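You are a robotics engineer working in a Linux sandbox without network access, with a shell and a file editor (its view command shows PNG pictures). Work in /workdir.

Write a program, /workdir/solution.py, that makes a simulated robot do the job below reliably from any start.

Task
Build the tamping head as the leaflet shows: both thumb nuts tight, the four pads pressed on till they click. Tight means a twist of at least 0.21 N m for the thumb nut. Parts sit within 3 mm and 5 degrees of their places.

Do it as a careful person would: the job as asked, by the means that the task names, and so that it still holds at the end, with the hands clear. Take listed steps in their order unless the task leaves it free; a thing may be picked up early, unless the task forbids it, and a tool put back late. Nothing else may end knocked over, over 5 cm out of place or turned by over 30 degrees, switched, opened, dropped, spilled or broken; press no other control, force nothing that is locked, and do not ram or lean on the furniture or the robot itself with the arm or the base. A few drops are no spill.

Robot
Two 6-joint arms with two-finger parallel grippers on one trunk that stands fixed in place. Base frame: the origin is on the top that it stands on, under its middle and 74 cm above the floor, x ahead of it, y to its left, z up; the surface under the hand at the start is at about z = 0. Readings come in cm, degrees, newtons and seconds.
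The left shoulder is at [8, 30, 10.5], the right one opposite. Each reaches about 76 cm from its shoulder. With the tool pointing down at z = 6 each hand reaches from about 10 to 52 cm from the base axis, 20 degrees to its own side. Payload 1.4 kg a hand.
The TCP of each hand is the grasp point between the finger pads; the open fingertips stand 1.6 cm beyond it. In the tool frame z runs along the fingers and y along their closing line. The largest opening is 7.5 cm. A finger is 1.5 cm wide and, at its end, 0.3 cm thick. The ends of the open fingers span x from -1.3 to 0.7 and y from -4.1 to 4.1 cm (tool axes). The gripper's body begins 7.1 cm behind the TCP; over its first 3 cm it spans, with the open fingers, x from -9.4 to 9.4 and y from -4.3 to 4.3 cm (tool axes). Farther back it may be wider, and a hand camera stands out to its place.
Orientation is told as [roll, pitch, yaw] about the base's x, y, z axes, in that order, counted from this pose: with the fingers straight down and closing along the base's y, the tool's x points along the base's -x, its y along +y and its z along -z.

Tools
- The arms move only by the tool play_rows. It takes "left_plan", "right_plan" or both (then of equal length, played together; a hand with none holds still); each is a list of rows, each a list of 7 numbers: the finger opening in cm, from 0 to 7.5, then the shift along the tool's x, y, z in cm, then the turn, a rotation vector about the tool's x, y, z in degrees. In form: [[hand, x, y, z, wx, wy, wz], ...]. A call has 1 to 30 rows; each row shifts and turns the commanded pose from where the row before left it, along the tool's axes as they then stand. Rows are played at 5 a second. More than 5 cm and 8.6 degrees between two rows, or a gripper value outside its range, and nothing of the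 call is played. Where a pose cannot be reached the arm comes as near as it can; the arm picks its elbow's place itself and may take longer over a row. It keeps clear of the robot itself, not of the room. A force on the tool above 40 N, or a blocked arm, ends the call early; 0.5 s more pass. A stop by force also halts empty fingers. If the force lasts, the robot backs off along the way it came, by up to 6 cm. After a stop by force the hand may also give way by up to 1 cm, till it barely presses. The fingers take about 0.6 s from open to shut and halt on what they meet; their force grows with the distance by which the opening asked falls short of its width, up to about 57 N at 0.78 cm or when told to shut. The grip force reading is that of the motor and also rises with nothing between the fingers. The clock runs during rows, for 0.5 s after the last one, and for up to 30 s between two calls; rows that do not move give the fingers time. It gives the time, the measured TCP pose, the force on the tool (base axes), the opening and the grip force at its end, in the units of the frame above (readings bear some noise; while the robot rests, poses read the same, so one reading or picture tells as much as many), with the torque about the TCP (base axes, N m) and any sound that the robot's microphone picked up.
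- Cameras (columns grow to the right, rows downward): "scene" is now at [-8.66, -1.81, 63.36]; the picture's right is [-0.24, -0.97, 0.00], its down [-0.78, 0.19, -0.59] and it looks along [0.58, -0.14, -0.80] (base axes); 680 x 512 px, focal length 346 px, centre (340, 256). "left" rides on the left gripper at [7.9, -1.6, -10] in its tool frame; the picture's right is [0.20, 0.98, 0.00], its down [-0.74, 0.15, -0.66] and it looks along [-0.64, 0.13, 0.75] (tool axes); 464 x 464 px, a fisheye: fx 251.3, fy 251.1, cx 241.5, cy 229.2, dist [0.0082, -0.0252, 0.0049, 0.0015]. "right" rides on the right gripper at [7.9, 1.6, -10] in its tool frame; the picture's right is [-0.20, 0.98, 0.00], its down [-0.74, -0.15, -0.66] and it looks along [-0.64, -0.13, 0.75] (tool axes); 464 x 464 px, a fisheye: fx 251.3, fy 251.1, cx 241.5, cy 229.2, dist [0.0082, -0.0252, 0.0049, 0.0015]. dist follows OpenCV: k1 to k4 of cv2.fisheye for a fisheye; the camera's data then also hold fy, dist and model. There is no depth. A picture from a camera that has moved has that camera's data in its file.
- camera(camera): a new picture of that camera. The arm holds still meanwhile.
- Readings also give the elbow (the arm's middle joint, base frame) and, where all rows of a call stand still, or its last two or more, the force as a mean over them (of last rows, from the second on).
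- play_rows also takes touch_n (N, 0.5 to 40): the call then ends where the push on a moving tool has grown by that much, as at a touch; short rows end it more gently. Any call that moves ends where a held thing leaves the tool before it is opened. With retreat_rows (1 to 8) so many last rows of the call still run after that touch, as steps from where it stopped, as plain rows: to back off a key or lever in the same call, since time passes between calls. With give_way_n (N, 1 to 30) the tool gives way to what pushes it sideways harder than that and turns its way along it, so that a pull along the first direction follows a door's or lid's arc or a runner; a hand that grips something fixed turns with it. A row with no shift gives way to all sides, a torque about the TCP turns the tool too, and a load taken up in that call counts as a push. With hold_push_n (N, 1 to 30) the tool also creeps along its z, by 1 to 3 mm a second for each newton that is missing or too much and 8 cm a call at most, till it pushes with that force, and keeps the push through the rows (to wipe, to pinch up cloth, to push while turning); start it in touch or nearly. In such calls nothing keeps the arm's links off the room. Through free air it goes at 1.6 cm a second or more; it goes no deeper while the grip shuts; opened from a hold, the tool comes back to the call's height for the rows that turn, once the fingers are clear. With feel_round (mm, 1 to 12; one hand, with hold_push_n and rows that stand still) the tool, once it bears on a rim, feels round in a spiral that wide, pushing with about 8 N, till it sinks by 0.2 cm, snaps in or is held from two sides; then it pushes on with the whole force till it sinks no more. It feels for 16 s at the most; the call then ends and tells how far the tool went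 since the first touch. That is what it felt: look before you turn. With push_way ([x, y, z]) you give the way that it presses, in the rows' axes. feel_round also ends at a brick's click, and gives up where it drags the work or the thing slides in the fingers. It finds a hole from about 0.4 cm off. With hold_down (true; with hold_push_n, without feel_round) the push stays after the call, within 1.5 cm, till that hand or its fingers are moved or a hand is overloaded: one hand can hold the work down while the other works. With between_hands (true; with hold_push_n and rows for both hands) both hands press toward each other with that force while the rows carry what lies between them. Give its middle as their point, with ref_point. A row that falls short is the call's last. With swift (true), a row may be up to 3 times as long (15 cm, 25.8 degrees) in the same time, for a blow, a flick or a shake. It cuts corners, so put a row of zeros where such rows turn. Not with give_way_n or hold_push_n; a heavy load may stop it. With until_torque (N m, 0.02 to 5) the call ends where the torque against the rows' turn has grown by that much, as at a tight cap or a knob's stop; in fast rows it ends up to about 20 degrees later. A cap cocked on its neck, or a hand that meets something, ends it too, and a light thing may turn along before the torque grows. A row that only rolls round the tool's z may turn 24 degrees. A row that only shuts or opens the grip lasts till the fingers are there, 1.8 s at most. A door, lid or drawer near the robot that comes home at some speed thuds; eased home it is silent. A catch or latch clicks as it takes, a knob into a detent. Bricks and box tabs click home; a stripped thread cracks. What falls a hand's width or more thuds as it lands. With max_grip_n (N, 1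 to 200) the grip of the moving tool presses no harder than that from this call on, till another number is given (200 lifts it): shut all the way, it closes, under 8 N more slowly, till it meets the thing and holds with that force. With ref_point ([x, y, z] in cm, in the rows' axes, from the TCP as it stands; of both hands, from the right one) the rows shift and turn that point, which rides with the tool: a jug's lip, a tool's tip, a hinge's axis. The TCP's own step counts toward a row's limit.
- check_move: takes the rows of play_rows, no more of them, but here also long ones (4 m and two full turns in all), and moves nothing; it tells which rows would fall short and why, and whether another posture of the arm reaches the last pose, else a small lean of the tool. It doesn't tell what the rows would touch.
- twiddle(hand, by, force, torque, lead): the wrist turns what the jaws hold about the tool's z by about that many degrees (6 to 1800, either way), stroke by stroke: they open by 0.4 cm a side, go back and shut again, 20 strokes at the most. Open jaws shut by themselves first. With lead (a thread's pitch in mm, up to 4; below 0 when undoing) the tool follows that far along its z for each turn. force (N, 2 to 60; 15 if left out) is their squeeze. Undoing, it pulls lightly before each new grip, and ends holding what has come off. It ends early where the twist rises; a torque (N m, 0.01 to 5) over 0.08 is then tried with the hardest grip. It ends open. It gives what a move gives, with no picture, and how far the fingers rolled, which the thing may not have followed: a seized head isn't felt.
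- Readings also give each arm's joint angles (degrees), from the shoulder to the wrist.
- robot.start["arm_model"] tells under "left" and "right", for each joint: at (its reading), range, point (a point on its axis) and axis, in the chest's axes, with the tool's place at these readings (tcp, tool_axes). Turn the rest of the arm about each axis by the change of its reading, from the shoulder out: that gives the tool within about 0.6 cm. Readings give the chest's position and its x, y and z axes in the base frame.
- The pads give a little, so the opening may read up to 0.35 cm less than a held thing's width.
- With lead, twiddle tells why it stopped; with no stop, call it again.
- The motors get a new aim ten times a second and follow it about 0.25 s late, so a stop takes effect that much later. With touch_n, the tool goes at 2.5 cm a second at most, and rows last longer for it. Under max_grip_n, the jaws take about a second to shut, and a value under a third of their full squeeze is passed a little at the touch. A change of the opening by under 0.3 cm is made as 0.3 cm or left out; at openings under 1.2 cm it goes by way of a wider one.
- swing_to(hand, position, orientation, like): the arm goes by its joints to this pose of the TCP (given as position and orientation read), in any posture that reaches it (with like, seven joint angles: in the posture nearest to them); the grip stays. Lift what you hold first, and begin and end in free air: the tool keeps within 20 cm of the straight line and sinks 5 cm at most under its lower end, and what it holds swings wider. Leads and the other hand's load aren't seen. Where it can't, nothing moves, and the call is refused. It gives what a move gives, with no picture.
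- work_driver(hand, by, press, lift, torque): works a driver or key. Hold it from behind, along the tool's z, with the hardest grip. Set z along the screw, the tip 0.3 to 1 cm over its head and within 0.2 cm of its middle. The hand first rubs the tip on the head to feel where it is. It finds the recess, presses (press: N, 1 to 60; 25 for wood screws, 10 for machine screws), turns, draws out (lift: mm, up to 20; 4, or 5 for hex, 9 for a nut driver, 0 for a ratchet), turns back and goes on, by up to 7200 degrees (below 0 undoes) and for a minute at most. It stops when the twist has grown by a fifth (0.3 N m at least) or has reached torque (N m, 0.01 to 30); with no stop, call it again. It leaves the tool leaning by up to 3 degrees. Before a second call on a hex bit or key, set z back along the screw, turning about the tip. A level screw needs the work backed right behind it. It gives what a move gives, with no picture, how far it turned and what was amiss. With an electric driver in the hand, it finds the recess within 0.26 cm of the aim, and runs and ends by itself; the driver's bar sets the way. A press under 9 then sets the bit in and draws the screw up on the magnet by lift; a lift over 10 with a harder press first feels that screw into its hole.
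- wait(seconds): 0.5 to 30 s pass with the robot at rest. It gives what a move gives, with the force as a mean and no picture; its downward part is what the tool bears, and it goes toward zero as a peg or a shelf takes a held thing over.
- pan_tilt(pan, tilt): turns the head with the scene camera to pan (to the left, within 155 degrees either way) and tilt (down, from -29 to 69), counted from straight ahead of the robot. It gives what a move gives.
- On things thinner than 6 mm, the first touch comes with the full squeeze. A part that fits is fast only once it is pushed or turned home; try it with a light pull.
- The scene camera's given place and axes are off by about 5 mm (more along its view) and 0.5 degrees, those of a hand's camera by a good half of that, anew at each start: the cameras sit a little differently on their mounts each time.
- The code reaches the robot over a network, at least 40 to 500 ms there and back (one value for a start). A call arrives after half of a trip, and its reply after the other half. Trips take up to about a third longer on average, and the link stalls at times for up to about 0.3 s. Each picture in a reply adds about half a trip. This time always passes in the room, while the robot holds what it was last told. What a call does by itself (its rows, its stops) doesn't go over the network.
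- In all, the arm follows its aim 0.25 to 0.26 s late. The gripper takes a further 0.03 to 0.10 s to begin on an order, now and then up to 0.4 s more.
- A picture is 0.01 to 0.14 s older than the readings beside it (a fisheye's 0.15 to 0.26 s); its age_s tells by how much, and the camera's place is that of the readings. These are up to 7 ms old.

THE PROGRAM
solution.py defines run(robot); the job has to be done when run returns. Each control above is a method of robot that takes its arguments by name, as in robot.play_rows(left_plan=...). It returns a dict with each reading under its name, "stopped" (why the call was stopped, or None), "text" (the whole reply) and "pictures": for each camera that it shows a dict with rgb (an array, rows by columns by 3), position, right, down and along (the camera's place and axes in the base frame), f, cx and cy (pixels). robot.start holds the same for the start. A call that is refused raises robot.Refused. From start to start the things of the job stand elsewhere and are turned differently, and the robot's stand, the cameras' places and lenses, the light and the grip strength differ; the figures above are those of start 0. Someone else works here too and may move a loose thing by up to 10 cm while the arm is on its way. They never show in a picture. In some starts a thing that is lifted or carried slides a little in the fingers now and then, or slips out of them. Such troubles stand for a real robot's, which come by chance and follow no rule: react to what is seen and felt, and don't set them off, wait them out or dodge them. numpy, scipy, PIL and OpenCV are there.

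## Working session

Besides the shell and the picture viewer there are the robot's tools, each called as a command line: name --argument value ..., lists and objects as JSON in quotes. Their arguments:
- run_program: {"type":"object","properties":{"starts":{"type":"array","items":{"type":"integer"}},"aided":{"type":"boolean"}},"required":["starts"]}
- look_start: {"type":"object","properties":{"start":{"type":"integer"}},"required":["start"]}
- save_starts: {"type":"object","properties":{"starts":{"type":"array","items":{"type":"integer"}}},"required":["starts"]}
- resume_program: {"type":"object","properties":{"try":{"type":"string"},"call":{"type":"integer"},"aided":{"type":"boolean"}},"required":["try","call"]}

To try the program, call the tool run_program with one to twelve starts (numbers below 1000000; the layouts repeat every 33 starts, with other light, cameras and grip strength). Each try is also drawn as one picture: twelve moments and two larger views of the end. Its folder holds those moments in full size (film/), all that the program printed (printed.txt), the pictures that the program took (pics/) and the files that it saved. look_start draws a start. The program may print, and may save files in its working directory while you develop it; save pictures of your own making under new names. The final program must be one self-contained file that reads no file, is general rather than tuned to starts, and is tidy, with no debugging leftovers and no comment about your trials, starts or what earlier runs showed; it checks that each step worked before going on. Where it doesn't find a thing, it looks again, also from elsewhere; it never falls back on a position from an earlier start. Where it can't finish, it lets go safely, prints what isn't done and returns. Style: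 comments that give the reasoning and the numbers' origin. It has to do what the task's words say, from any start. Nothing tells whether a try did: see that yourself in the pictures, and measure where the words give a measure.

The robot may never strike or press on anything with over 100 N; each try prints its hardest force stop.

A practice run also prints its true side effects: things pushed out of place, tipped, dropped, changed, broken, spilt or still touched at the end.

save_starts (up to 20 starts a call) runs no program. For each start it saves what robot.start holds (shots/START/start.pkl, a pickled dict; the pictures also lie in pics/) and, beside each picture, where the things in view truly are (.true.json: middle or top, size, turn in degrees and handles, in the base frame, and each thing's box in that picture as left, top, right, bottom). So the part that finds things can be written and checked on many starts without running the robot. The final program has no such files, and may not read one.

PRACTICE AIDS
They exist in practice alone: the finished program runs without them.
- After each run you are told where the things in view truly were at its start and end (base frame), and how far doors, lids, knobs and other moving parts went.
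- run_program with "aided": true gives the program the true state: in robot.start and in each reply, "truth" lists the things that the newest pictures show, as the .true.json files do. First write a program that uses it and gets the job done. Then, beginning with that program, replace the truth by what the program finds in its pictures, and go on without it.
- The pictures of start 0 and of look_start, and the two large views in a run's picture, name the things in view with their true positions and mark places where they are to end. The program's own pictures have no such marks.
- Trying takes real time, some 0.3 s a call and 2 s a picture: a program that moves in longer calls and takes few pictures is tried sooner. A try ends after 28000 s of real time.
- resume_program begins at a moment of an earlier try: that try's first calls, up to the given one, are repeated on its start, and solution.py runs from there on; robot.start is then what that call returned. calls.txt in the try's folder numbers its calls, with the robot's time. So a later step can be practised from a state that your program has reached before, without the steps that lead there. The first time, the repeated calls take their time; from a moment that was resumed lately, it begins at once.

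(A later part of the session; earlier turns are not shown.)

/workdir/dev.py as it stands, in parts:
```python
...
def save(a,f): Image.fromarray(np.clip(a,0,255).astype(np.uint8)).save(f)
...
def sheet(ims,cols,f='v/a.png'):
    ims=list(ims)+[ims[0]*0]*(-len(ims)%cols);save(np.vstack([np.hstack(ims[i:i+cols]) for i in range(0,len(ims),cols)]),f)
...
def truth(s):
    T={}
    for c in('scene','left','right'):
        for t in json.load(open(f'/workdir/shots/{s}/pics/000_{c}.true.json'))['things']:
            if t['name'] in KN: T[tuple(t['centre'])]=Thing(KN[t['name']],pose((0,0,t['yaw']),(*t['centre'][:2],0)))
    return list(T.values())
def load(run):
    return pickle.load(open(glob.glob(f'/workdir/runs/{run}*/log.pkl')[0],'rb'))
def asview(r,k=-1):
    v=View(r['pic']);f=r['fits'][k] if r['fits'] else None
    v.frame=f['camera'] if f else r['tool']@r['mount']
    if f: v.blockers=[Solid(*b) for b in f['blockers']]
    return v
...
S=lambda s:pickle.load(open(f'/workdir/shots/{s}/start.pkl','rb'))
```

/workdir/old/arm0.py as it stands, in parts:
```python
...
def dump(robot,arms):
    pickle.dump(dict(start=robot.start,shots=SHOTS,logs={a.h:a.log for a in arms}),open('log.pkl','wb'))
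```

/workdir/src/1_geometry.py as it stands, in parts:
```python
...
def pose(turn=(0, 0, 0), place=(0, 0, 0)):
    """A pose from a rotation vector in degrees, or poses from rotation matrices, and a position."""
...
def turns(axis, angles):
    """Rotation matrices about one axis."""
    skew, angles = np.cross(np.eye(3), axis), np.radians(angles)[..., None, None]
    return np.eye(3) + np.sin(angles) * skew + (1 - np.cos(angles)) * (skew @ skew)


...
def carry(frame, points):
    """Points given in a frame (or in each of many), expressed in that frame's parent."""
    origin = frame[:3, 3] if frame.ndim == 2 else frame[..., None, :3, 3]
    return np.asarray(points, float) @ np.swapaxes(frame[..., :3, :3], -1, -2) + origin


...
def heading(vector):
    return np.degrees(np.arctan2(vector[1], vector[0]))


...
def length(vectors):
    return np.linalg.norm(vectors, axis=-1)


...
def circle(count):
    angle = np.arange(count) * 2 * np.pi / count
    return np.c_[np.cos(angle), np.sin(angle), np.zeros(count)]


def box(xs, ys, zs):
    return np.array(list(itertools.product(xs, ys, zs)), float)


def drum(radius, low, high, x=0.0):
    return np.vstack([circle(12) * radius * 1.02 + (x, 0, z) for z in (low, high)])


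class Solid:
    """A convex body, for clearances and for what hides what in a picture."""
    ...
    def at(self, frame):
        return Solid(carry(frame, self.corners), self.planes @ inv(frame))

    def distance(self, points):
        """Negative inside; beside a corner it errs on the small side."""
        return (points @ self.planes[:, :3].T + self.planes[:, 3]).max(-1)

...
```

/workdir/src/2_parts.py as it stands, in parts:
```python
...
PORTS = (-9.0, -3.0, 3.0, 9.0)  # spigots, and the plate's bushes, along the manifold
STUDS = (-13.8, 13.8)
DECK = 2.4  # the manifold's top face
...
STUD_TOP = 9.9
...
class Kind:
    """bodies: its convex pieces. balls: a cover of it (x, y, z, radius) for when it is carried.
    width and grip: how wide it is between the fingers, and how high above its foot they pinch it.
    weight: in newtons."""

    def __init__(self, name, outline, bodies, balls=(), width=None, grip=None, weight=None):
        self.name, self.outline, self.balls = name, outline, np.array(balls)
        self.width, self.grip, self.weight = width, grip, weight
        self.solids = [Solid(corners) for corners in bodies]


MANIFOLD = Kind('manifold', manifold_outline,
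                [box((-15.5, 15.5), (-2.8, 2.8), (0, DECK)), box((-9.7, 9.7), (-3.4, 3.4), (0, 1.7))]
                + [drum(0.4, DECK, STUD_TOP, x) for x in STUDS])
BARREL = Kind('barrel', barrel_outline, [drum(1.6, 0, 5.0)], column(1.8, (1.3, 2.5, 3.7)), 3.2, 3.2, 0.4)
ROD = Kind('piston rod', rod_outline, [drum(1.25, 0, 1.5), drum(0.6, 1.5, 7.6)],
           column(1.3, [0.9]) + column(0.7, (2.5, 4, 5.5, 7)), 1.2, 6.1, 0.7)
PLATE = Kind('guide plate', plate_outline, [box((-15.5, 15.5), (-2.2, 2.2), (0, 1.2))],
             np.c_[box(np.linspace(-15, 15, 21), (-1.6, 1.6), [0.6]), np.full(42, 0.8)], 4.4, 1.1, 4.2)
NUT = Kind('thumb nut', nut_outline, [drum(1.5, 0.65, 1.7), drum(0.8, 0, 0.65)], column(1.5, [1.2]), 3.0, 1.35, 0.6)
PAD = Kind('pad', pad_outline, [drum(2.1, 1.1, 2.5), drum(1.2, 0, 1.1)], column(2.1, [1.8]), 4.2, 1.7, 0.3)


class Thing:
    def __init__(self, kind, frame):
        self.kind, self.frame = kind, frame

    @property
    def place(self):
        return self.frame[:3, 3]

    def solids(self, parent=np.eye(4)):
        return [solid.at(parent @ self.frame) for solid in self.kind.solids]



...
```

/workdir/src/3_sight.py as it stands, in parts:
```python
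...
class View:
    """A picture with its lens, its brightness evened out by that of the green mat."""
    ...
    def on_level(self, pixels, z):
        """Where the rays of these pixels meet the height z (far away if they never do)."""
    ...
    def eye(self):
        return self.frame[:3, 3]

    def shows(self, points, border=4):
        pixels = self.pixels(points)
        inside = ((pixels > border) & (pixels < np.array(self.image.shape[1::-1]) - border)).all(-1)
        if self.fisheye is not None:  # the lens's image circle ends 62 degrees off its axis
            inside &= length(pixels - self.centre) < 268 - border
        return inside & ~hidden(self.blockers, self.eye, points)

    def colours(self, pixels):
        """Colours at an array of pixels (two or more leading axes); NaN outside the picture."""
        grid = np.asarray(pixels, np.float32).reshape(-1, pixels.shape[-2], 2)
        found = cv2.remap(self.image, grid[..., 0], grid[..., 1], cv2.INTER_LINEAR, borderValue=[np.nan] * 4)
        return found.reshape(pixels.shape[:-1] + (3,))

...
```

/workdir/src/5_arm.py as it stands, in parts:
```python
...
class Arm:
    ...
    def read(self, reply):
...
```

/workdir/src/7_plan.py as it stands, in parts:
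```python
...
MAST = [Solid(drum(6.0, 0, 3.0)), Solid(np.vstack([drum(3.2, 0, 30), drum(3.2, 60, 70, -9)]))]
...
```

View /workdir/v/a.png

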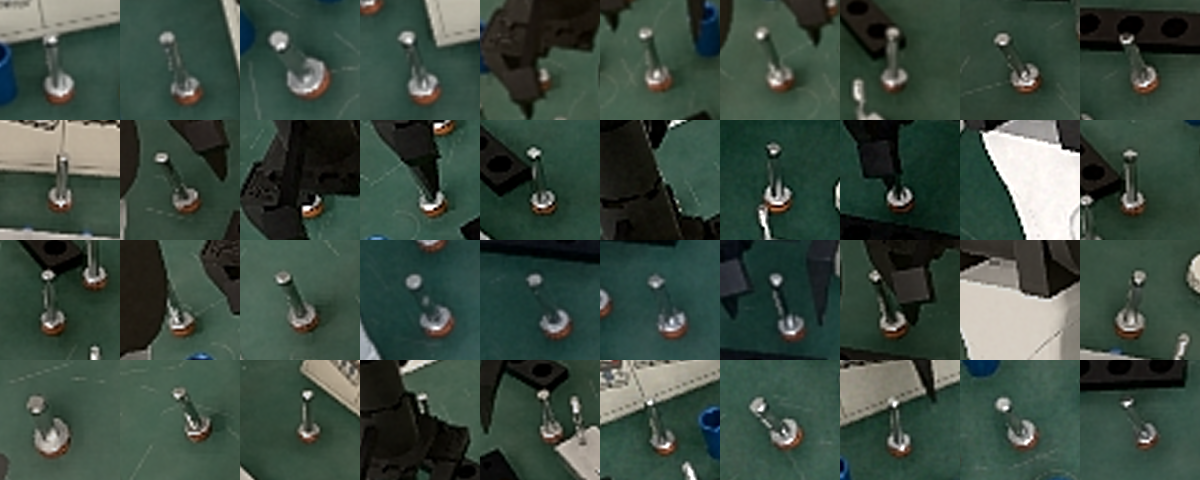

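```bash
cd /workdir && cat > src/3b_spot.py <<'E'


# ---------------------------------------------------------------------------- spotting things

CELL = 0.5  # cm; the grid of places that are tried


def hues(image):
    """How much each pixel is of each hue, from 0 to 1. The mat's sheen adds white that changes
    with the way of looking, so the hues are told by differences between the channels."""
    red, green, blue = cv2.split(cv2.GaussianBlur(image, (0, 0), 0.6))

    def all_of(*margins):
        return np.clip(np.minimum.reduce(margins) / 8 + 0.5, 0, 1)

    return {'mat': all_of(green - red - 7, green - 1.08 * red, green - blue + 5, 165 - green),
            'blue': all_of(blue - green - 6, blue - red - 20, blue - 2 * red + 10),
            'brass': all_of(green - blue - 22, green - 1.4 * blue, red - green + 2, 1.45 * green - red),
            'red': all_of(red - green - 6, red - 1.15 * green),
            'light': all_of(red - 95, red - 0.86 * green, blue - 0.72 * red),
            'white': all_of(red - 150, red - 0.9 * green, blue - 0.8 * red),
            'black': all_of(52 - green, red - green + 7),
            'card': all_of(red - 1.06 * green, red - blue - 25, red - 1.3 * blue)}


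def patch(half_x, half_y, z, y=0.0):
    return box(np.arange(-half_x, half_x + 0.01, CELL), np.arange(-half_y, half_y + 0.01, CELL) + y, [z])


def disc(radius, z, hole=0.0):
    points = patch(5, 5, z)
    return points[(length(points[:, :2]) <= radius) & (length(points[:, :2]) >= hole)]


def ends(x, half_y, z):
    return box((-x - CELL, -x, x, x + CELL), np.arange(-half_y, half_y + 0.01, CELL), [z])


def sides(half_x, y, z):
    return box(np.arange(-half_x, half_x + 0.01, CELL), (-y, y), [z])


# What tells a thing: a hue, level points in its frame, and the share of them that has that hue.
# The mat all round tells the parts from their drawings on the leaflet and from the robot.
CUES = {
    LEAFLET: [('light', patch(20, 0, 1.5, 0.5), 0.8), ('light', patch(20, 0, 14, 5), 0.5),
              ('light', patch(20, 0, 24, 9), 0.5), ('mat', patch(21, 0, 0, -1.5), 0.75), ('mat', ends(23.5, 1, 0), 0.9)],
    CARTON: [('card', patch(7.5, 5, 8), 0.9)],
    MANIFOLD: [('light', patch(15, 2.5, DECK), 0.9), ('mat', sides(15, 5, 1.5), 0.7), ('mat', ends(17, 2, 1.5), 0.6)],
    PLATE: [('black', sides(15, 1.5, 1.2), 0.9), ('mat', sides(15, 3.5, 0.6), 0.8), ('mat', ends(16.5, 1.5, 0.6), 0.7),
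            ('brass', np.vstack([disc(1.05, 1.2, 0.6) + (x, 0, 0) for x in PORTS]), 0.3)],
    HOLDER: [('black', patch(9, 1.5, 1.6), 0.9), ('mat', sides(9, 3.5, 0.8), 0.8), ('mat', ends(10.5, 1.5, 0.8), 0.8)],
    PAD: [('white', disc(1.8, 2.5), 0.95), ('mat', disc(3.4, 1.8, 2.8), 0.75)],
    BARREL: [('blue', disc(1.5, 0.7), 0.7), ('blue', disc(1.5, 4.5), 0.7), ('mat', disc(3.1, 0, 2.5), 0.55),
             ('mat', disc(3.1, 5, 2.5), 0.4)],
    NUT: [('brass', disc(1.3, 1.6, 0.4), 0.8), ('mat', disc(2.8, 1.2, 2.2), 0.75)],
    ROD: [('red', disc(1.5, 0.7, 0.9), 0.2), ('light', disc(1.1, 1.5), 0.45), ('mat', disc(2.8, 0.8, 2.2), 0.7),
          ('light', disc(0.6, 7.5), 0.4)],
}


def spot(view, kinds, middle, reach):
    """Things of these kinds within reach of a place, each with a score of up to about 1, the best first."""
    steps = np.arange(-reach, reach, CELL)
    grid = np.stack(np.meshgrid(middle[0] + steps, middle[1] + steps, 0, indexing='ij'), -1)[:, :, 0]
    shades, found = hues(view.image), []

    def from_above(hue, z):
        pixels = view.pixels(grid + (0, 0, z)).astype(np.float32)
        return cv2.remap(shades[hue], pixels[..., 0], pixels[..., 1], cv2.INTER_LINEAR)

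    for kind in kinds:
        maps = [from_above(hue, points[0, 2]) for hue, points, _ in CUES[kind]]
        yaws = np.arange(0, kind.symmetry, 4) if kind.symmetry else [0]
        scores = np.ones((len(yaws), len(steps), len(steps)), np.float32)
        for score, yaw in zip(scores, yaws):
            for shade, (_, points, share) in zip(maps, CUES[kind]):
                cells = np.round(points @ turns(Z, yaw).T / CELL).astype(int)[:, :2]
                half = abs(cells).max(0)
                kernel = np.zeros(2 * half + 1, np.float32)
                np.add.at(kernel, tuple((cells + half).T), 1 / len(cells) / share)
                met = cv2.filter2D(shade, -1, kernel, borderType=cv2.BORDER_CONSTANT)
                score *= np.minimum(met, 0.9 + 0.1 * np.minimum(met, 1.5))
        best = scores.max(0)
        for i, j in np.argwhere((best > 0.3) & (best == cv2.dilate(best, np.ones((9, 9))))):
            found.append((best[i, j], Thing(kind, pose((0, 0, yaws[scores[:, i, j].argmax()]), grid[i, j]))))
    return sorted(found, key=lambda entry: -entry[0])
E
python - <<'E'
s=open('src/2_parts.py').read()
s=s.replace('''    weight: in newtons."""

    def __init__(self, name, outline, bodies, balls=(), width=None, grip=None, weight=None):
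        self.name, self.outline, self.balls = name, outline, np.array(balls)
''','''    weight: in newtons. symmetry: after how many degrees of yaw it looks the same; 0 if it is round."""

    def __init__(self, name, outline, bodies, balls=(), width=None, grip=None, weight=None, symmetry=0):
        self.name, self.outline, self.balls, self.symmetry = name, outline, np.array(balls), symmetry
''')
s=s.replace("+ [drum(0.4, DECK, STUD_TOP, x) for x in STUDS])","+ [drum(0.4, DECK, STUD_TOP, x) for x in STUDS], symmetry=180)")
s=s.replace("np.full(42, 0.8)], 4.4, 1.1, 4.2)","np.full(42, 0.8)], 4.4, 1.1, 4.2, 180)")
s=s.replace('''4.2, 1.7, 0.3)
''','''4.2, 1.7, 0.3)

# Things to keep clear of, with a margin for how roughly they are found. The leaflet's frame lies
# in the middle of its front edge; it leans back along y, and the wall stands 22 cm behind that edge.
HOLDER = Kind('piston holder', None, [box((-9.9, 9.9), (-2.6, 2.6), (0, 1.8))], symmetry=180)
CARTON = Kind('carton', None, [box((-9.5, 9.5), (-7.5, 7.5), (0, 9))], symmetry=180)
LEAFLET = Kind('leaflet', None, [np.vstack([box((-23.5, 23.5), (-1, 21), [0]), box((-23.5, 23.5), (8, 12), [28])]),
                                 box((-150, 150), (20, 60), (0, 150))], symmetry=360)
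''')
open('src/2_parts.py','w').write(s)
E
cat > t.py <<'E'
from dev import *
import sys
R={};t0=time.time();ims=[]
for s in range(0,33,2):
    v=View(S(s)['pictures']['scene']);T=truth(s)
    F=spot(v,CUES,(35,0),80)
    for sc,f in F:
        m=[t for t in T if t.kind is f.kind and length(t.place-f.place)<2.5]
        R.setdefault(f.kind.name,[[],[],[]])[0 if m else 1].append(round(float(sc),2) if m else (s,round(float(sc),2),*f.place[:2].round().astype(int).tolist()))
    for t in T:
        if not any(f.kind is t.kind and length(t.place-f.place)<2.5 for _,f in F): R.setdefault(t.kind.name,[[],[],[]])[2].append((s,*t.place[:2].round().astype(int).tolist()))
print(time.time()-t0)
for k in R:
    print(k,len(R[k][0]),'true',np.percentile(R[k][0],[0,10,25,50,90]) if R[k][0] else '','\n  false',sorted(R[k][1],key=lambda e:-e[1])[:18],'\n  missed',len(R[k][2]))
E
python t.py
```

```text
83.89323329925537
piston rod 59 true [0.4  0.85 1.13 1.17 1.2 ] 
  false [(22, 0.84, 88, -21), (2, 0.62, 35, -45), (16, 0.6, 58, -23), (6, 0.59, 58, -13), (12, 0.58, 64, -8), (14, 0.58, 38, -46), (16, 0.58, 62, 22), (32, 0.57, 64, -28), (2, 0.56, 61, -52), (32, 0.56, 66, 17), (28, 0.54, 66, 4), (26, 0.52, 60, -28), (18, 0.5, 74, -32), (30, 0.5, 64, 24), (24, 0.49, 90, 5), (8, 0.48, 28, -40), (10, 0.48, 65, -28), (6, 0.47, 60, -51)] 
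  missed 8
barrel 56 true [0.75 1.12 1.16 1.18 1.19] 
  false [(24, 1.03, 52, 36), (14, 0.69, -6, -4), (14, 0.53, -6, 1), (14, 0.53, 0, -3), (18, 0.52, -6, -4), (20, 0.51, -6, -3), (20, 0.37, -6, 1), (20, 0.37, -2, 2), (18, 0.33, -5, 0), (18, 0.3, -2, 2)] 
  missed 11
leaflet 0 true  
  false [(4, 1.18, 58, 7), (8, 1.18, 48, -10), (8, 1.18, 48, -11), (8, 1.18, 48, -10), (8, 1.18, 48, -10), (8, 1.18, 48, -10), (8, 1.18, 48, -10), (8, 1.18, 48, -10), (8, 1.18, 48, -10), (8, 1.18, 49, -10), (8, 1.18, 49, -9), (8, 1.18, 50, -10), (10, 1.18, 56, -6), (14, 1.18, 56, -2), (14, 1.18, 56, -1), (14, 1.18, 56, 0), (18, 1.18, 54, 8), (20, 1.18, 56, 2)] 
  missed 0
manifold 17 true [1.09 1.1  1.1  1.1  1.1 ] 
  false [(14, 0.88, 24, 44), (8, 0.85, 32, 8), (22, 0.85, 42, -18), (4, 0.83, 30, 8), (26, 0.83, 40, -10), (14, 0.82, 44, -16), (14, 0.82, 33, 52), (24, 0.82, 29, 0), (28, 0.82, 31, -35), (14, 0.8, 28, 0), (2, 0.79, 51, -10), (20, 0.79, 34, 10), (8, 0.78, 52, -6), (14, 0.78, 50, -10), (14, 0.77, 30, 49), (18, 0.77, 56, 0), (20, 0.77, 24, -44), (8, 0.76, 44, -17)] 
  missed 0
piston holder 0 true  
  false [(0, 1.06, 40, 17), (2, 1.06, 40, 18), (6, 1.06, 41, 27), (10, 1.06, 40, 27), (16, 1.06, 36, 32), (22, 1.06, 24, 14), (28, 1.06, 42, 7), (30, 1.06, 40, 27), (26, 1.05, 40, 16), (32, 1.05, 42, 26), (12, 1.04, 41, 37), (0, 0.99, 60, 33), (20, 0.99, 41, 28), (2, 0.98, 60, 34), (6, 0.98, 64, -34), (18, 0.97, 40, 35), (30, 0.97, 62, 33), (4, 0.94, 55, 42)] 
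  missed 0
thumb nut 32 true [0.95 1.04 1.05 1.06 1.06] 
  false [(22, 0.81, 86, -19), (4, 0.62, 29, -30), (8, 0.61, 30, -39), (14, 0.61, 30, -38), (24, 0.61, 30, -39), (14, 0.57, 24, 22), (14, 0.56, 32, 38), (18, 0.56, 24, 15), (14, 0.55, 35, -42), (14, 0.54, 30, 33), (4, 0.53, 34, -35), (8, 0.53, 34, -43), (18, 0.53, 18, 15), (20, 0.53, 24, 32), (8, 0.52, 19, 14), (8, 0.52, 34, 24), (0, 0.51, 70, -51), (8, 0.51, 24, 18)] 
  missed 1
pad 63 true [0.57 0.99 1.03 1.04 1.04] 
  false [(0, 0.8, 30, 1), (14, 0.79, 86, 44), (14, 0.78, 25, -2), (32, 0.78, 30, -10), (4, 0.77, 26, 7), (8, 0.77, 28, 5), (10, 0.77, 29, -14), (10, 0.77, 28, 14), (18, 0.76, 38, -5), (12, 0.75, 30, -8), (16, 0.75, 26, -8), (22, 0.75, 46, 14), (24, 0.75, 25, -2), (10, 0.74, 55, 14), (20, 0.74, 32, -14), (14, 0.73, 41, -15), (14, 0.73, 72, 58), (22, 0.73, 24, -4)] 
  missed 7
guide plate 17 true [0.65 0.77 0.93 1.12 1.13] 
  false [(4, 0.73, 35, 26), (4, 0.72, 27, 18), (8, 0.72, 22, 16), (6, 0.71, 14, -2), (12, 0.71, 20, 8), (0, 0.7, 22, -12), (2, 0.7, 12, -12), (10, 0.7, 22, 4), (26, 0.7, 22, -12), (2, 0.69, 12, -2), (16, 0.69, 18, 4), (32, 0.69, 24, -14), (28, 0.68, 23, -16), (30, 0.68, 22, 6), (16, 0.67, 18, -8), (26, 0.67, 23, -2), (30, 0.67, 22, -5), (12, 0.66, 20, -4)] 
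  missed 0
carton 0 true  
  false [(22, 1.01, 95, -22), (22, 1.01, 105, -36), (22, 1.0, 99, -29), (32, 0.89, 68, -52), (8, 0.87, 9, -62), (6, 0.86, 65, -52), (24, 0.83, 29, -44), (10, 0.81, 65, -52), (26, 0.79, 64, -50), (30, 0.79, 64, -50), (24, 0.78, 10, -61), (20, 0.76, 66, -52), (16, 0.65, 60, -50), (0, 0.63, 64, -49), (8, 0.63, 28, -44), (2, 0.6, 64, -50), (14, 0.6, 30, -41), (4, 0.47, 28, -34)] 
  missed 0
```

```bash
cd /workdir && python - <<'E'
s=open('src/3b_spot.py').read()
s=s.replace("score *= np.minimum(met, 0.9 + 0.1 * np.minimum(met, 1.5))","score *= np.interp(met, (0.4, 1, 1.5), (0, 1, 1.05))")
s+='''

def overlap(one, other):
    """Whether two things would stand in each other's place."""
    return any(min(a.distance(np.vstack([b.corners, b.corners.mean(0)])).min(), b.distance(a.corners.mean(0))) < -0.05
               or a.distance(b.corners.mean(0)) < 0.5 for a, b in itertools.product(one.solids(), other.solids()))
'''
open('src/3b_spot.py','w').write(s)
E
cat > t.py <<'E'
from dev import *
import sys
from multiprocessing import Pool
def job(s):
    L=load(f'028_start{s}');out=[]
    for k in (1,5,6,0,2):
        v=View(L['scenes'][k][0]);out+=[(float(sc),f.kind.name,f.frame,k) for sc,f in spot(v,CUES,(30,0),75)]
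    return out
if __name__=='__main__':
    cv2.setNumThreads(1)
    ss=(2,8,9,13,14,17,22,24)
    pickle.dump(dict(zip(ss,Pool(2).map(job,ss))),open('spots.pkl','wb'))
E
time python t.py
cat > t2.py <<'E'
from dev import *
K={k.name:k for k in CUES}
D=pickle.load(open('spots.pkl','rb'))
for s,F in D.items():
    F=sorted(F,key=lambda e:-e[0]);T=truth(s);print('== start',s)
    for name in K:
        G=[]
        for sc,n,fr,k in F:
            if n!=name: continue
            for g in G:
                if length(g[0][:3,3]-fr[:3,3])<(2.4 if not K[n].symmetry else 14): g[1].setdefault(k,sc);break
            else: G.append([fr,{k:sc}])
        o=[]
        for fr,sc in G[:6 if not K[name].symmetry else 2]:
            m=[length(t.place-fr[:3,3]) for t in T if t.kind.name==name]
            o.append(('%.1f'%min(m) if m and min(m)<2.5 else '(%d,%d%s)'%(fr[0,3],fr[1,3],',%d'%heading(fr[:3,0]) if K[name].symmetry else ''))+':'+'%.2f'%max(sc.values())+'x%d'%sum(v>.6 for v in sc.values()))
        print('  ',name[-7:],' '.join(o))
E
python t2.py
```

```text
== start 2
   leaflet (55,-5,-136):1.18x4 (81,49,-44):1.18x3
   carton (-32,-52,48):1.01x2 (4,-68,48):1.01x1
   anifold (35,7,40):1.09x5 (49,-13,52):0.61x3
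   e plate (33,20,36):1.13x4
    holder (63,29,56):1.05x3 (25,15,48):0.74x4
   pad (15,3):1.04x5 (21,-10):1.04x3 (31,-11):1.04x3 (29,-12):1.04x2 (19,-11):1.04x2 (23,-28):1.04x4
   barrel (48,35):1.19x3 (77,17):1.19x3 (50,37):1.19x1 (73,15):1.18x1 (58,41):1.15x2 (54,39):1.15x3
   umb nut (14,-16):1.06x4 (42,-7):1.06x4 (40,-8):1.05x1 (28,-38):0.42x0
   ton rod (54,6):1.21x2 (57,8):1.20x2 (47,20):1.18x2 (31,32):1.17x2 (50,22):1.17x2 (29,30):1.16x1
== start 8
   leaflet (47,-10,-127):1.18x4 (85,44,-44):1.18x3
   carton (-32,-52,44):1.01x2 (6,-67,48):1.01x1
   anifold 0.2:1.11x4 (53,-5,48):0.65x2
   e plate 0.6:1.13x4
    holder (63,25,48):1.06x4 (21,16,20):0.70x4
   pad 0.2:1.04x4 0.6:1.04x4 0.2:1.04x5 0.6:1.04x4 (28,5):0.67x5 (35,-24):0.64x2
   barrel 0.3:1.19x1 1.1:1.19x5 (57,47):1.19x3 0.9:1.19x4
   umb nut 0.3:1.06x5 1.3:1.06x5 (29,-38):0.47x0 (29,21):0.31x0 (24,18):0.31x0
   ton rod 1.5:1.21x3 1.2:1.20x3 1.3:1.19x3 1.4:1.16x3 (18,-47):0.50x0
== start 9
   leaflet (53,-3,-136):1.18x3 (86,49,-44):1.18x2
   carton (-28,-49,48):1.01x2 (9,-64,48):0.86x1
   anifold 0.8:1.10x4 (48,-10,52):0.61x1
   e plate 1.1:1.13x3
    holder (66,29,48):1.06x3 (31,-32,176):0.83x1
   pad 1.0:1.04x4 0.7:1.04x5 0.6:1.04x5 1.1:1.04x5 (30,8):0.64x3 (40,-16):0.62x2
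   barrel 1.2:1.19x1 1.6:1.19x1 1.1:1.19x3 0.8:1.19x1 0.6:1.19x4 1.4:1.19x1
   umb nut 0.8:1.06x5 0.7:1.06x4 (22,-45):0.46x0 (33,-34):0.39x0 (37,-37):0.33x0
   ton rod 1.5:1.21x2 1.2:1.21x3 1.0:1.21x2 0.9:1.21x2 0.8:1.20x3 1.6:1.20x1
== start 13
   leaflet (49,-4,-131):1.18x2 (79,56,-44):1.18x2
   carton (-28,-47,48):1.01x2 (6,-64,140):0.76x1
   anifold 0.2:1.11x4 (38,-18,136):0.65x3
   e plate 0.7:1.13x2
    holder (65,29,44):1.06x3 (30,-30,0):0.93x1
   pad 0.3:1.04x4 0.3:1.04x4 0.2:1.04x4 0.3:1.04x4 (27,3):0.64x3 (36,-17):0.51x0
   barrel 0.3:1.19x3 0.2:1.19x3 0.2:1.19x3 0.4:1.19x2
   umb nut 0.3:1.06x5 0.3:1.06x5 (21,-43):0.38x0 (32,-34):0.38x0 (37,-37):0.33x0
   ton rod 0.7:1.21x4 0.5:1.21x3 0.8:1.20x2 0.6:1.17x2
== start 14
   leaflet (55,-1,-136):1.18x2 (73,57,-44):1.18x1
   carton (-30,-51,44):1.01x2 (7,-67,48):1.01x1
   anifold 1.3:1.10x4 (44,-15,136):0.68x4
   e plate 1.2:0.39x0
    holder (62,26,44):0.41x0 (39,52,44):0.35x0
   pad 0.9:1.04x4 0.9:1.04x4 1.3:1.04x4 1.3:1.04x4 (24,0):0.68x4 (43,19):0.60x0
   barrel 1.1:1.19x1 1.1:1.19x3 1.4:1.19x3 1.5:1.19x3 (-10,4):0.61x1 (0,-3):0.47x0
   umb nut 1.3:1.06x4 1.5:1.06x5 (31,-38):0.42x0 (32,38):0.41x0 (36,-43):0.40x0 (19,-48):0.31x0
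   ton rod 1.3:1.20x2 0.9:1.20x3 0.6:1.20x3 1.4:1.20x2
== start 17
   leaflet (49,0,-44):1.18x2 (-6,-30,136):1.11x1
   carton (88,-22,132):1.01x2 (96,-35,160):1.01x2
   anifold 0.6:1.11x3 (45,7,132):0.55x0
   e plate 0.6:1.13x3
    holder (17,12,136):1.06x4 (29,32,0):0.97x1
   pad 0.2:1.04x2 0.8:1.02x3 0.6:1.02x3 0.7:1.01x3 (28,-5):0.64x3 (36,13):0.59x0
   barrel 0.8:1.16x4 0.8:1.13x3 0.6:1.11x4 0.3:0.41x0
   umb nut 0.5:1.06x3 0.7:1.05x2 (80,-19):0.33x0
   ton rod 0.2:1.21x3 0.6:1.21x2 1.2:1.20x3 0.9:1.17x4 (80,-21):0.70x1 (36,15):0.33x0
== start 22
   leaflet (57,0,-48):1.18x2 (33,-7,140):1.05x1
   carton (95,-21,132):1.01x2 (89,-68,140):1.01x2
   anifold 1.5:1.10x4 (56,4,128):0.59x0
   e plate 1.1:1.13x2
    holder (25,13,136):1.06x4 (29,32,0):0.95x1
   pad 2.2:1.03x2 1.2:1.03x1 1.4:1.03x1 1.4:1.02x1 1.5:1.01x2 2.2:1.01x1
   barrel 1.6:1.19x4 0.9:1.18x3 1.1:1.17x3 1.6:1.15x1 0.7:1.11x4 (39,2):0.35x0
   umb nut (52,-40):1.06x2 (54,-42):1.06x1 2.3:1.05x2 1.5:1.05x1 (89,-20):0.72x1 (86,-19):0.72x1
   ton rod 1.0:1.21x3 1.1:1.17x4 0.9:1.17x4 1.2:0.96x1 (87,-21):0.60x1 (90,-21):0.57x0
== start 24
   leaflet (55,-5,-136):1.18x4 (81,49,-44):1.18x3
   carton (-32,-52,48):1.01x2 (4,-68,48):1.01x1
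   anifold 0.9:1.09x5 (49,-13,52):0.61x3
   e plate 1.6:1.13x4
    holder (63,29,56):1.05x3 (25,15,48):0.74x4
   pad 1.4:1.04x5 1.5:1.04x3 1.5:1.04x3 1.3:1.04x2 1.3:1.04x2 1.3:1.04x4
   barrel 1.5:1.19x3 2.3:1.19x3 2.3:1.19x1 2.4:1.18x1 2.3:1.15x2 (54,39):1.15x3
   umb nut 1.1:1.06x4 1.7:1.06x4 1.4:1.05x1 (28,-38):0.42x0
   ton rod 1.5:1.21x2 1.7:1.20x2 1.5:1.18x2 1.6:1.17x2 1.7:1.17x2 1.4:1.16x1
real	1m27.153s
user	2m51.918s
sys	0m0.471s
```

```bash
cd /workdir && sed -i "s#runs/{run}\*/log.pkl')\[0\]#runs/{run}/log.pkl')[0] if '_' in run else glob.glob(f'/workdir/runs/{run}*/log.pkl')[0]#" dev.py && cat > t2.py <<'E'
from dev import *
ims=[]
for s,k in ((14,1),(17,5)):
    v=View(load(f'028_start{s}')['scenes'][k][0]);im=np.clip(v.image,0,255).astype(np.uint8)
    for t in truth(s):
        if t.kind is PLATE: print(v.colours(v.pixels(carry(t.frame,sides(15,1.5,1.2)[::8]))[None])[0].round().tolist())
    for so in MAST:
        cv2.polylines(im,[cv2.convexHull(v.pixels(so.corners[so.corners[:,2]<45]).astype(np.int32))],True,(255,255,0),1)
    ims.append(im)
sheet(ims,2)
E
python t2.py
```

```text
[[3.0, 12.0, 14.0], [4.0, 10.0, 18.0], [5.0, 12.0, 20.0], [124.0, 103.0, 50.0], [4.0, 10.0, 14.0], [5.0, 10.0, 18.0], [145.0, 126.0, 73.0], [5.0, 9.0, 14.0], [3.0, 10.0, 19.0], [129.0, 111.0, 56.0], [3.0, 10.0, 11.0], [5.0, 14.0, 20.0], [144.0, 127.0, 73.0], [10.0, 12.0, 14.0], [5.0, 12.0, 22.0], [8.0, 17.0, 24.0]]
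[[10.0, 6.0, 9.0], [9.0, 5.0, 11.0], [5.0, 3.0, 6.0], [8.0, 4.0, 7.0], [6.0, 3.0, 9.0], [6.0, 2.0, 8.0], [8.0, 6.0, 8.0], [10.0, 6.0, 12.0], [11.0, 7.0, 12.0], [12.0, 9.0, 16.0], [11.0, 9.0, 13.0], [16.0, 14.0, 20.0], [14.0, 13.0, 14.0], [12.0, 10.0, 15.0], [9.0, 6.0, 11.0], [11.0, 7.0, 6.0]]
```

View /workdir/v/a.png

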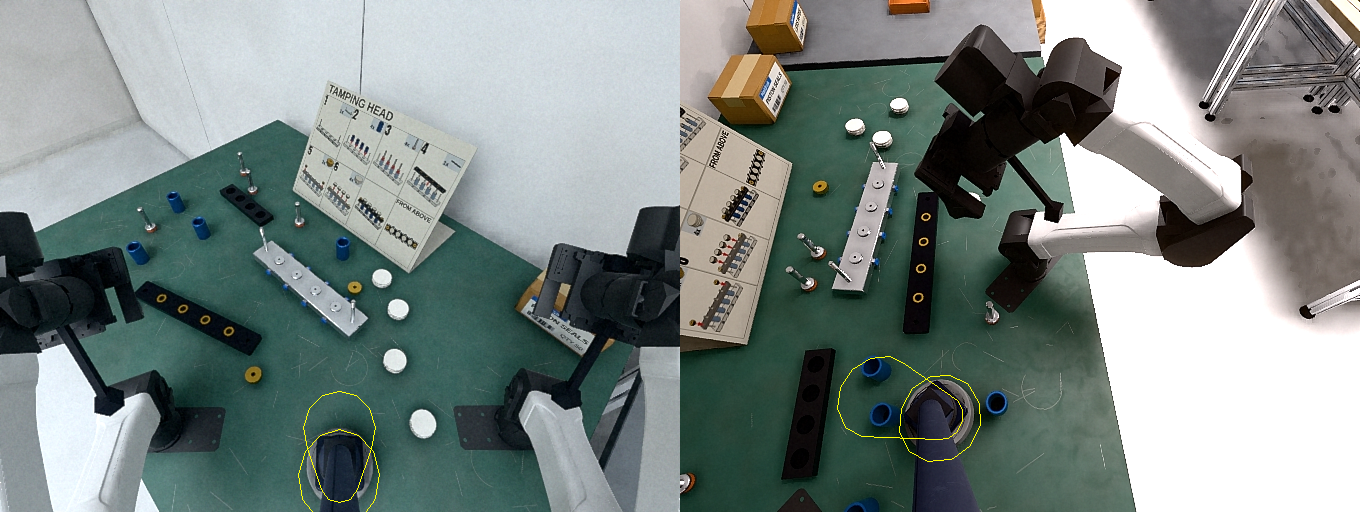

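```bash
cd /workdir && sed -i "s/'black': all_of(52 - green, red - green + 7),/'black': all_of(52 - green, 56 - blue, red + blue - 2 * green + 12),/" src/3b_spot.py && cat > t2.py <<'E'
from dev import *
ims=[]
M=[Solid(drum(5.6,0,1.5)),Solid(np.vstack([drum(4.3,0,6),drum(3.2,9,10,-2)])),Solid(np.vstack([drum(2.8,3,4),drum(2.8,44,45,-12.4)]))]
for s,k in ((14,1),(17,5),(8,6),(13,5)):
    v=View(load(f'028_start{s}')['scenes'][k][0]);im=np.clip(v.image*1.3,0,255).astype(np.uint8)
    if s==14: print(v.on_level([(175,407),(225,407),(220,450),(160,452),(454,406),(458,448),(510,448)],0.5))
    for so in M:
        cv2.polylines(im,[cv2.convexHull(v.pixels(so.corners).astype(np.int32))],True,(255,255,0),1)
    ims.append(cv2.resize(im[312:,180:480] if s!=14 else im[312:,130:430],(450,300)))
sheet(ims,4)
print(S(0)['arm_model']['left']['point'])
E
python t2.py
```

```text
[[ 10.41  28.89   0.5 ]
 [ 10.4   20.1    0.5 ]
 [  3.71  19.49   0.5 ]
 [  3.43  29.19   0.5 ]
 [ 10.54 -20.19   0.5 ]
 [  3.97 -19.43   0.5 ]
 [  3.96 -27.95   0.5 ]]
[[6.0, 30.0, -4.09], [8.0, 29.98, 0.0], [8.0, 29.98, 0.0], [19.04, 29.85, 23.98], [44.23, 29.57, 25.28], [48.18, 29.53, 17.88], [44.22, 29.52, 14.35]]
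```

View /workdir/v/a.png

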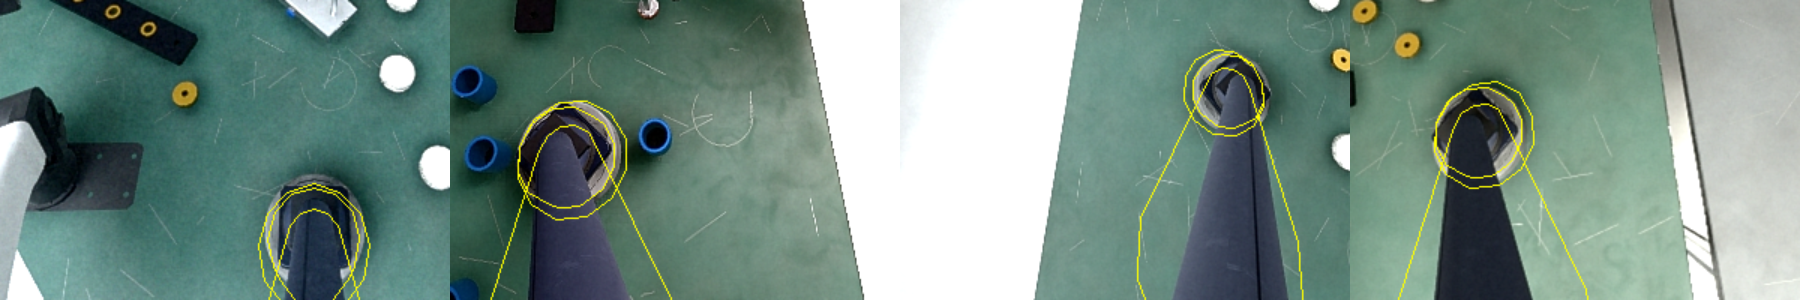

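```bash
cd /workdir && ls runs/028_start17 runs/028_start17/film | head -40; python -c "
from PIL import Image;import glob
f=sorted(glob.glob('runs/028_start17/film/*'));im=Image.open(f[-1]);print(im.size,f[-1]);im.save('v/a.png')"
```

```text
runs/028_start17:
calls.txt
film
film.png
log.pkl
pics
printed.txt
solution.py

runs/028_start17/film:
00_0s.png
01_9s.png
02_24s.png
03_25s.png
04_27s.png
05_30s.png
06_39s.png
07_46s.png
08_55s.png
09_60s.png
10_64s.png
11_64s.png
(640, 400) runs/028_start17/film/11_64s.png
```

View /workdir/v/a.png

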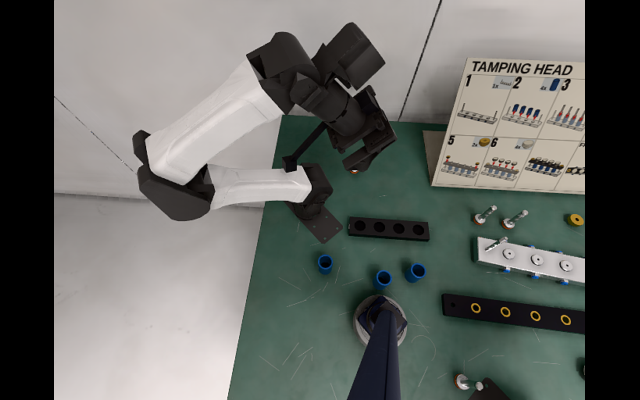

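```bash
cd /workdir && cat > t2.py <<'E'
from dev import *
C=[]
for f in glob.glob('runs/*/log.pkl'):
    L=pickle.load(open(f,'rb'))
    if not isinstance(L,dict): continue
    for r in L.get('views',[]):
        if not isinstance(r,dict) or 'pic' not in r: continue
        v=asview(r);v.blockers=[];n=v.shows(np.array([(0,0,0),(0,0,8),(-3,0,16),(-5,0,24.)]),10).sum()
        if n>=2: C.append((n,abs(v.eye[1]),f,v))
C.sort(key=lambda c:(-c[0],-c[1]));print([(c[0],c[2],c[3].eye) for c in C[:4]])
M=[Solid(drum(5.6,0,1.5,.5)),Solid(np.vstack([drum(4.3,0,6,.5),drum(3.2,9,10,0)])),Solid(np.vstack([drum(2.5,3,4,1),drum(2.5,44,45,-12.4)]))]
ims=[]
for c in C[:3]:
    v=c[3];im=np.clip(v.image*1.3,0,255).astype(np.uint8)
    for p in np.vstack([so.corners for so in M]+[np.linspace((1+x,0,3),(-12.4+x,0,45),15) for x in(-2.5,2.5)]): cv2.circle(im,tuple(v.pixels(p).astype(int).tolist()),1,(255,255,0),-1)
    ims.append(im)
if ims: sheet(ims,len(ims))
E
python t2.py
```

```text
[(np.int64(4), 'runs/011_start0/log.pkl', array([32.7 , 13.4 , 25.38])), (np.int64(4), 'runs/010_start0/log.pkl', array([32.64, 13.37, 25.39])), (np.int64(3), 'runs/010_start0/log.pkl', array([22.48, 17.89, 25.96])), (np.int64(2), 'runs/011_start0/log.pkl', array([ 26.43, -29.94,  27.77]))]
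```

View /workdir/v/a.png

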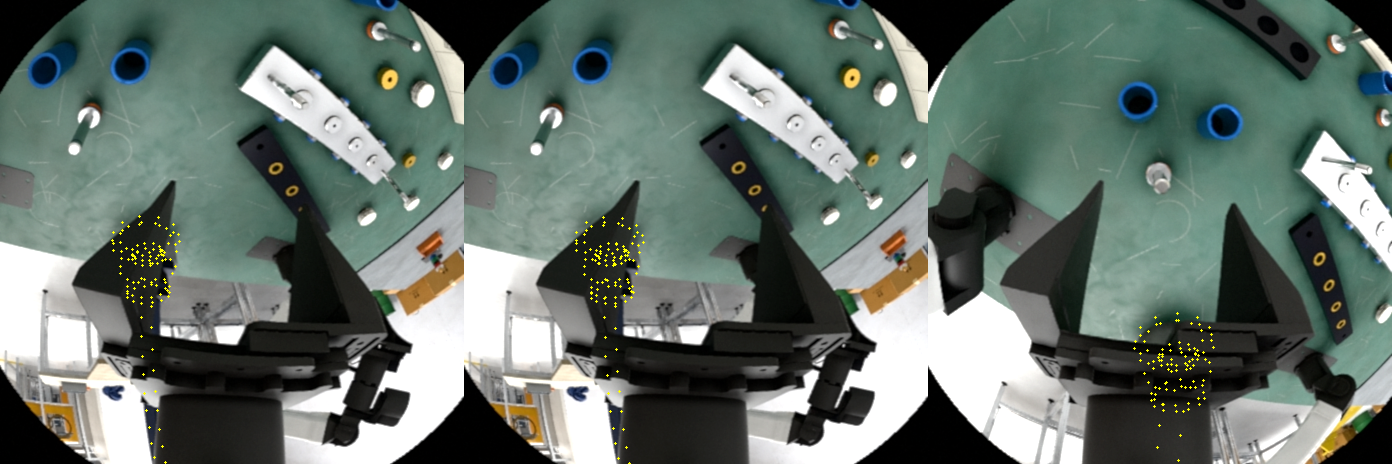

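```bash
cd /workdir
python - <<'E'
s=open('src/3b_spot.py').read()
s=s.replace("""    LEAFLET: [('light', patch(20, 0, 1.5, 0.5), 0.8), ('light', patch(20, 0, 14, 5), 0.5),
              ('light', patch(20, 0, 24, 9), 0.5), ('mat', patch(21, 0, 0, -1.5), 0.75), ('mat', ends(23.5, 1, 0), 0.9)],
""","""    LEAFLET: [('light', patch(21, 0, 0.8, 0.5), 0.9), ('light', patch(20, 0, 14, 5), 0.5),
              ('light', patch(20, 0, 24, 9), 0.5), ('mat', patch(21, 0, 0, -1), 0.8),
              ('mat', ends(23.5, 3, 0) + 3 * Y, 0.7), ('mat', patch(21, 0, 0, -30), 0.6)],
""")
open('src/3b_spot.py','w').write(s)
E
cat > t.py <<'E'
from dev import *
from multiprocessing import Pool
def job(s):
    v=View(S(s)['pictures']['scene']);F=spot(v,[LEAFLET,CARTON,HOLDER],(40,0),65)
    return {k.name:[(round(float(sc),2),f.frame) for sc,f in F if f.kind is k][:1] for k in (LEAFLET,CARTON,HOLDER)}
if __name__=='__main__':
    cv2.setNumThreads(1)
    R=Pool(2).map(job,range(33));pickle.dump(R,open('furn.pkl','wb'))
    for s,r in enumerate(R):
        T=truth(s);print(s,len(T),[(k[:4],e[0][0],*e[0][1][:2,3].round().astype(int).tolist(),int(heading(e[0][1][:3,0]))) for k,e in r.items() if e])
E
python t.py
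```

```text
0 16 [('leaf', 1.18, 52, -15, -87), ('cart', 0.38, 64, -49, 128), ('pist', 1.06, 40, 17, 92)]
1 16 [('leaf', 0.81, 44, -17, -112), ('pist', 1.06, 42, 7, 88)]
2 16 [('leaf', 1.19, 49, -22, -91), ('cart', 0.34, 64, -50, 124), ('pist', 1.06, 40, 18, 92)]
3 16 [('leaf', 1.24, 50, -6, -136), ('cart', 0.56, 28, -42, 136), ('pist', 0.71, 62, 26, 32)]
4 16 [('leaf', 0.52, 66, 16, -136), ('pist', 0.88, 55, 42, 36)]
5 15 [('leaf', 1.22, 56, 0, -91), ('cart', 0.78, 66, -52, 152), ('pist', 1.06, 42, 28, 88)]
6 16 [('leaf', 1.19, 50, 10, -91), ('cart', 0.76, 65, -52, 152), ('pist', 1.06, 41, 27, 92)]
7 16 [('leaf', 1.21, 50, -17, -87), ('cart', 0.61, 63, -50, 128), ('pist', 1.06, 40, 16, 92)]
8 15 [('leaf', 1.25, 50, -9, -127), ('cart', 0.41, 8, -60, 108), ('pist', 0.95, 63, 26, 36)]
9 16 [('leaf', 1.22, 56, -2, -136), ('cart', 0.68, 32, -44, 140), ('pist', 0.83, 66, 28, 40)]
10 16 [('leaf', 1.25, 56, -6, -91), ('cart', 0.68, 65, -52, 148), ('pist', 1.06, 40, 27, 88)]
11 16 [('leaf', 1.25, 56, 0, -87), ('pist', 1.05, 41, 38, 88)]
12 15 [('leaf', 1.19, 56, 12, -91), ('pist', 1.04, 41, 37, 88)]
13 16 [('leaf', 1.24, 50, -2, -131), ('cart', 0.74, 30, -40, 132), ('pist', 0.92, 66, 29, 40)]
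14 16 [('leaf', 1.24, 56, 0, -136), ('cart', 0.33, 30, -41, 132), ('pist', 1.01, 63, 25, 44)]
15 16 [('leaf', 0.44, 46, -10, -131), ('cart', 0.69, 31, -40, 44), ('pist', 0.82, 66, 30, 40)]
16 16 [('leaf', 0.88, 51, 0, -91), ('cart', 0.42, 60, -50, 20), ('pist', 1.06, 36, 32, 92)]
17 16 [('leaf', 0.51, -2, -28, 108), ('cart', 1.0, 82, -16, 156), ('pist', 1.06, 17, 12, 136)]
18 16 [('leaf', 1.22, 55, 10, -87), ('pist', 1.03, 40, 35, 88)]
19 16 [('leaf', 1.21, 55, -17, -91), ('cart', 0.55, 64, -50, 124), ('pist', 1.06, 40, 16, 88)]
20 16 [('leaf', 1.25, 56, 2, -87), ('cart', 0.6, 66, -52, 152), ('pist', 1.05, 41, 28, 88)]
21 16 [('leaf', 0.43, 50, -10, -19), ('pist', 0.8, 23, 0, 100)]
22 15 [('leaf', 1.24, 60, -2, -48), ('cart', 1.01, 95, -22, 132), ('pist', 1.06, 24, 14, 136)]
23 16 [('leaf', 1.18, 44, -13, -136), ('pist', 1.06, 58, 22, 48)]
24 16 [('leaf', 1.22, 56, -4, -136), ('cart', 0.72, 29, -44, 132), ('pist', 0.7, 27, 16, 48)]
25 16 [('leaf', 1.23, 38, -12, -131), ('cart', 0.65, 20, -42, 132), ('pist', 0.96, 54, 26, 36)]
26 16 [('leaf', 1.23, 50, -6, -87), ('cart', 0.65, 64, -50, 128), ('pist', 1.04, 40, 16, 92)]
27 16 [('leaf', 1.12, 51, -18, -91), ('pist', 1.06, 40, 8, 88)]
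28 15 [('leaf', 0.7, 56, -18, -87), ('pist', 1.06, 42, 7, 88)]
29 16 [('leaf', 0.44, 53, -8, -87), ('pist', 0.8, 56, 42, 32)]
30 16 [('leaf', 0.75, 55, 0, -87), ('cart', 0.66, 64, -50, 152), ('pist', 1.06, 40, 27, 88)]
31 16 [('leaf', 0.32, 21, -38, 144), ('cart', 0.34, 62, -57, 124), ('pist', 1.02, 41, 37, 84)]
32 16 [('leaf', 0.86, 40, 4, -123), ('cart', 0.82, 68, -52, 152), ('pist', 1.05, 42, 26, 96)]
```

```bash
cd /workdir && cat > t2.py <<'E'
from dev import *
for s in (0,1,3,4,8,15,17,21,23,25,29,31,32):
    st=S(s);print(s,st['left_position'],st['right_position'],st['right_orientation'],st['head pan, tilt'] if 'head pan, tilt' in st else '')
sheet([cv2.resize(S(s)['pictures']['scene']['rgb'],(408,307),interpolation=cv2.INTER_AREA) for s in (25,21,4,31,15,29)],3)
E
python t2.py
```

```text
0 [39.82, 29.32, 11.75] [39.77, -29.43, 12.49] [0.7, 0.6, 0.8] [-13.8, 53.6]
1 [39.83, 29.44, 11.52] [39.82, -29.38, 12.4] [0.7, 0.7, -0.3] [-19.4, 56.7]
3 [39.7, 29.37, 12.16] [30.52, -29.53, 12.71] [0.6, 0.3, -0.2] [12.1, 59.1]
4 [39.69, 29.4, 12.09] [38.87, -22.02, 12.73] [0.7, 0.2, 0.3] [15.0, 52.5]
8 [39.83, 29.34, 12.73] [30.6, -29.43, 12.79] [0.8, 0.0, -0.1] [4.5, 62.3]
15 [39.78, 29.28, 11.92] [30.56, -29.46, 12.67] [0.6, 0.4, 0.2] [11.9, 58.7]
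17 [30.58, 29.37, 12.19] [39.84, -29.38, 12.7] [0.7, 0.1, -0.2] [-2.3, 64.3]
21 [39.75, 29.26, 11.72] [39.81, -29.46, 12.49] [0.6, 0.5, -0.2] [10.7, 53.0]
23 [39.74, 29.42, 11.94] [29.98, -24.32, 12.72] [0.6, 0.2, 0.3] [9.2, 60.3]
25 [39.77, 29.42, 13.4] [30.11, -24.24, 29.3] [8.1, -27.8, -1.7] [20.6, 58.1]
29 [39.82, 29.37, 11.77] [39.8, -29.46, 12.54] [0.6, 0.5, -0.3] [17.1, 59.5]
31 [39.69, 29.33, 11.75] [39.8, -29.37, 12.5] [0.6, 0.5, -0.2] [11.3, 55.8]
32 [39.75, 29.38, 11.01] [39.88, -29.4, 12.36] [0.7, 0.6, -0.2] [9.2, 60.6]
```

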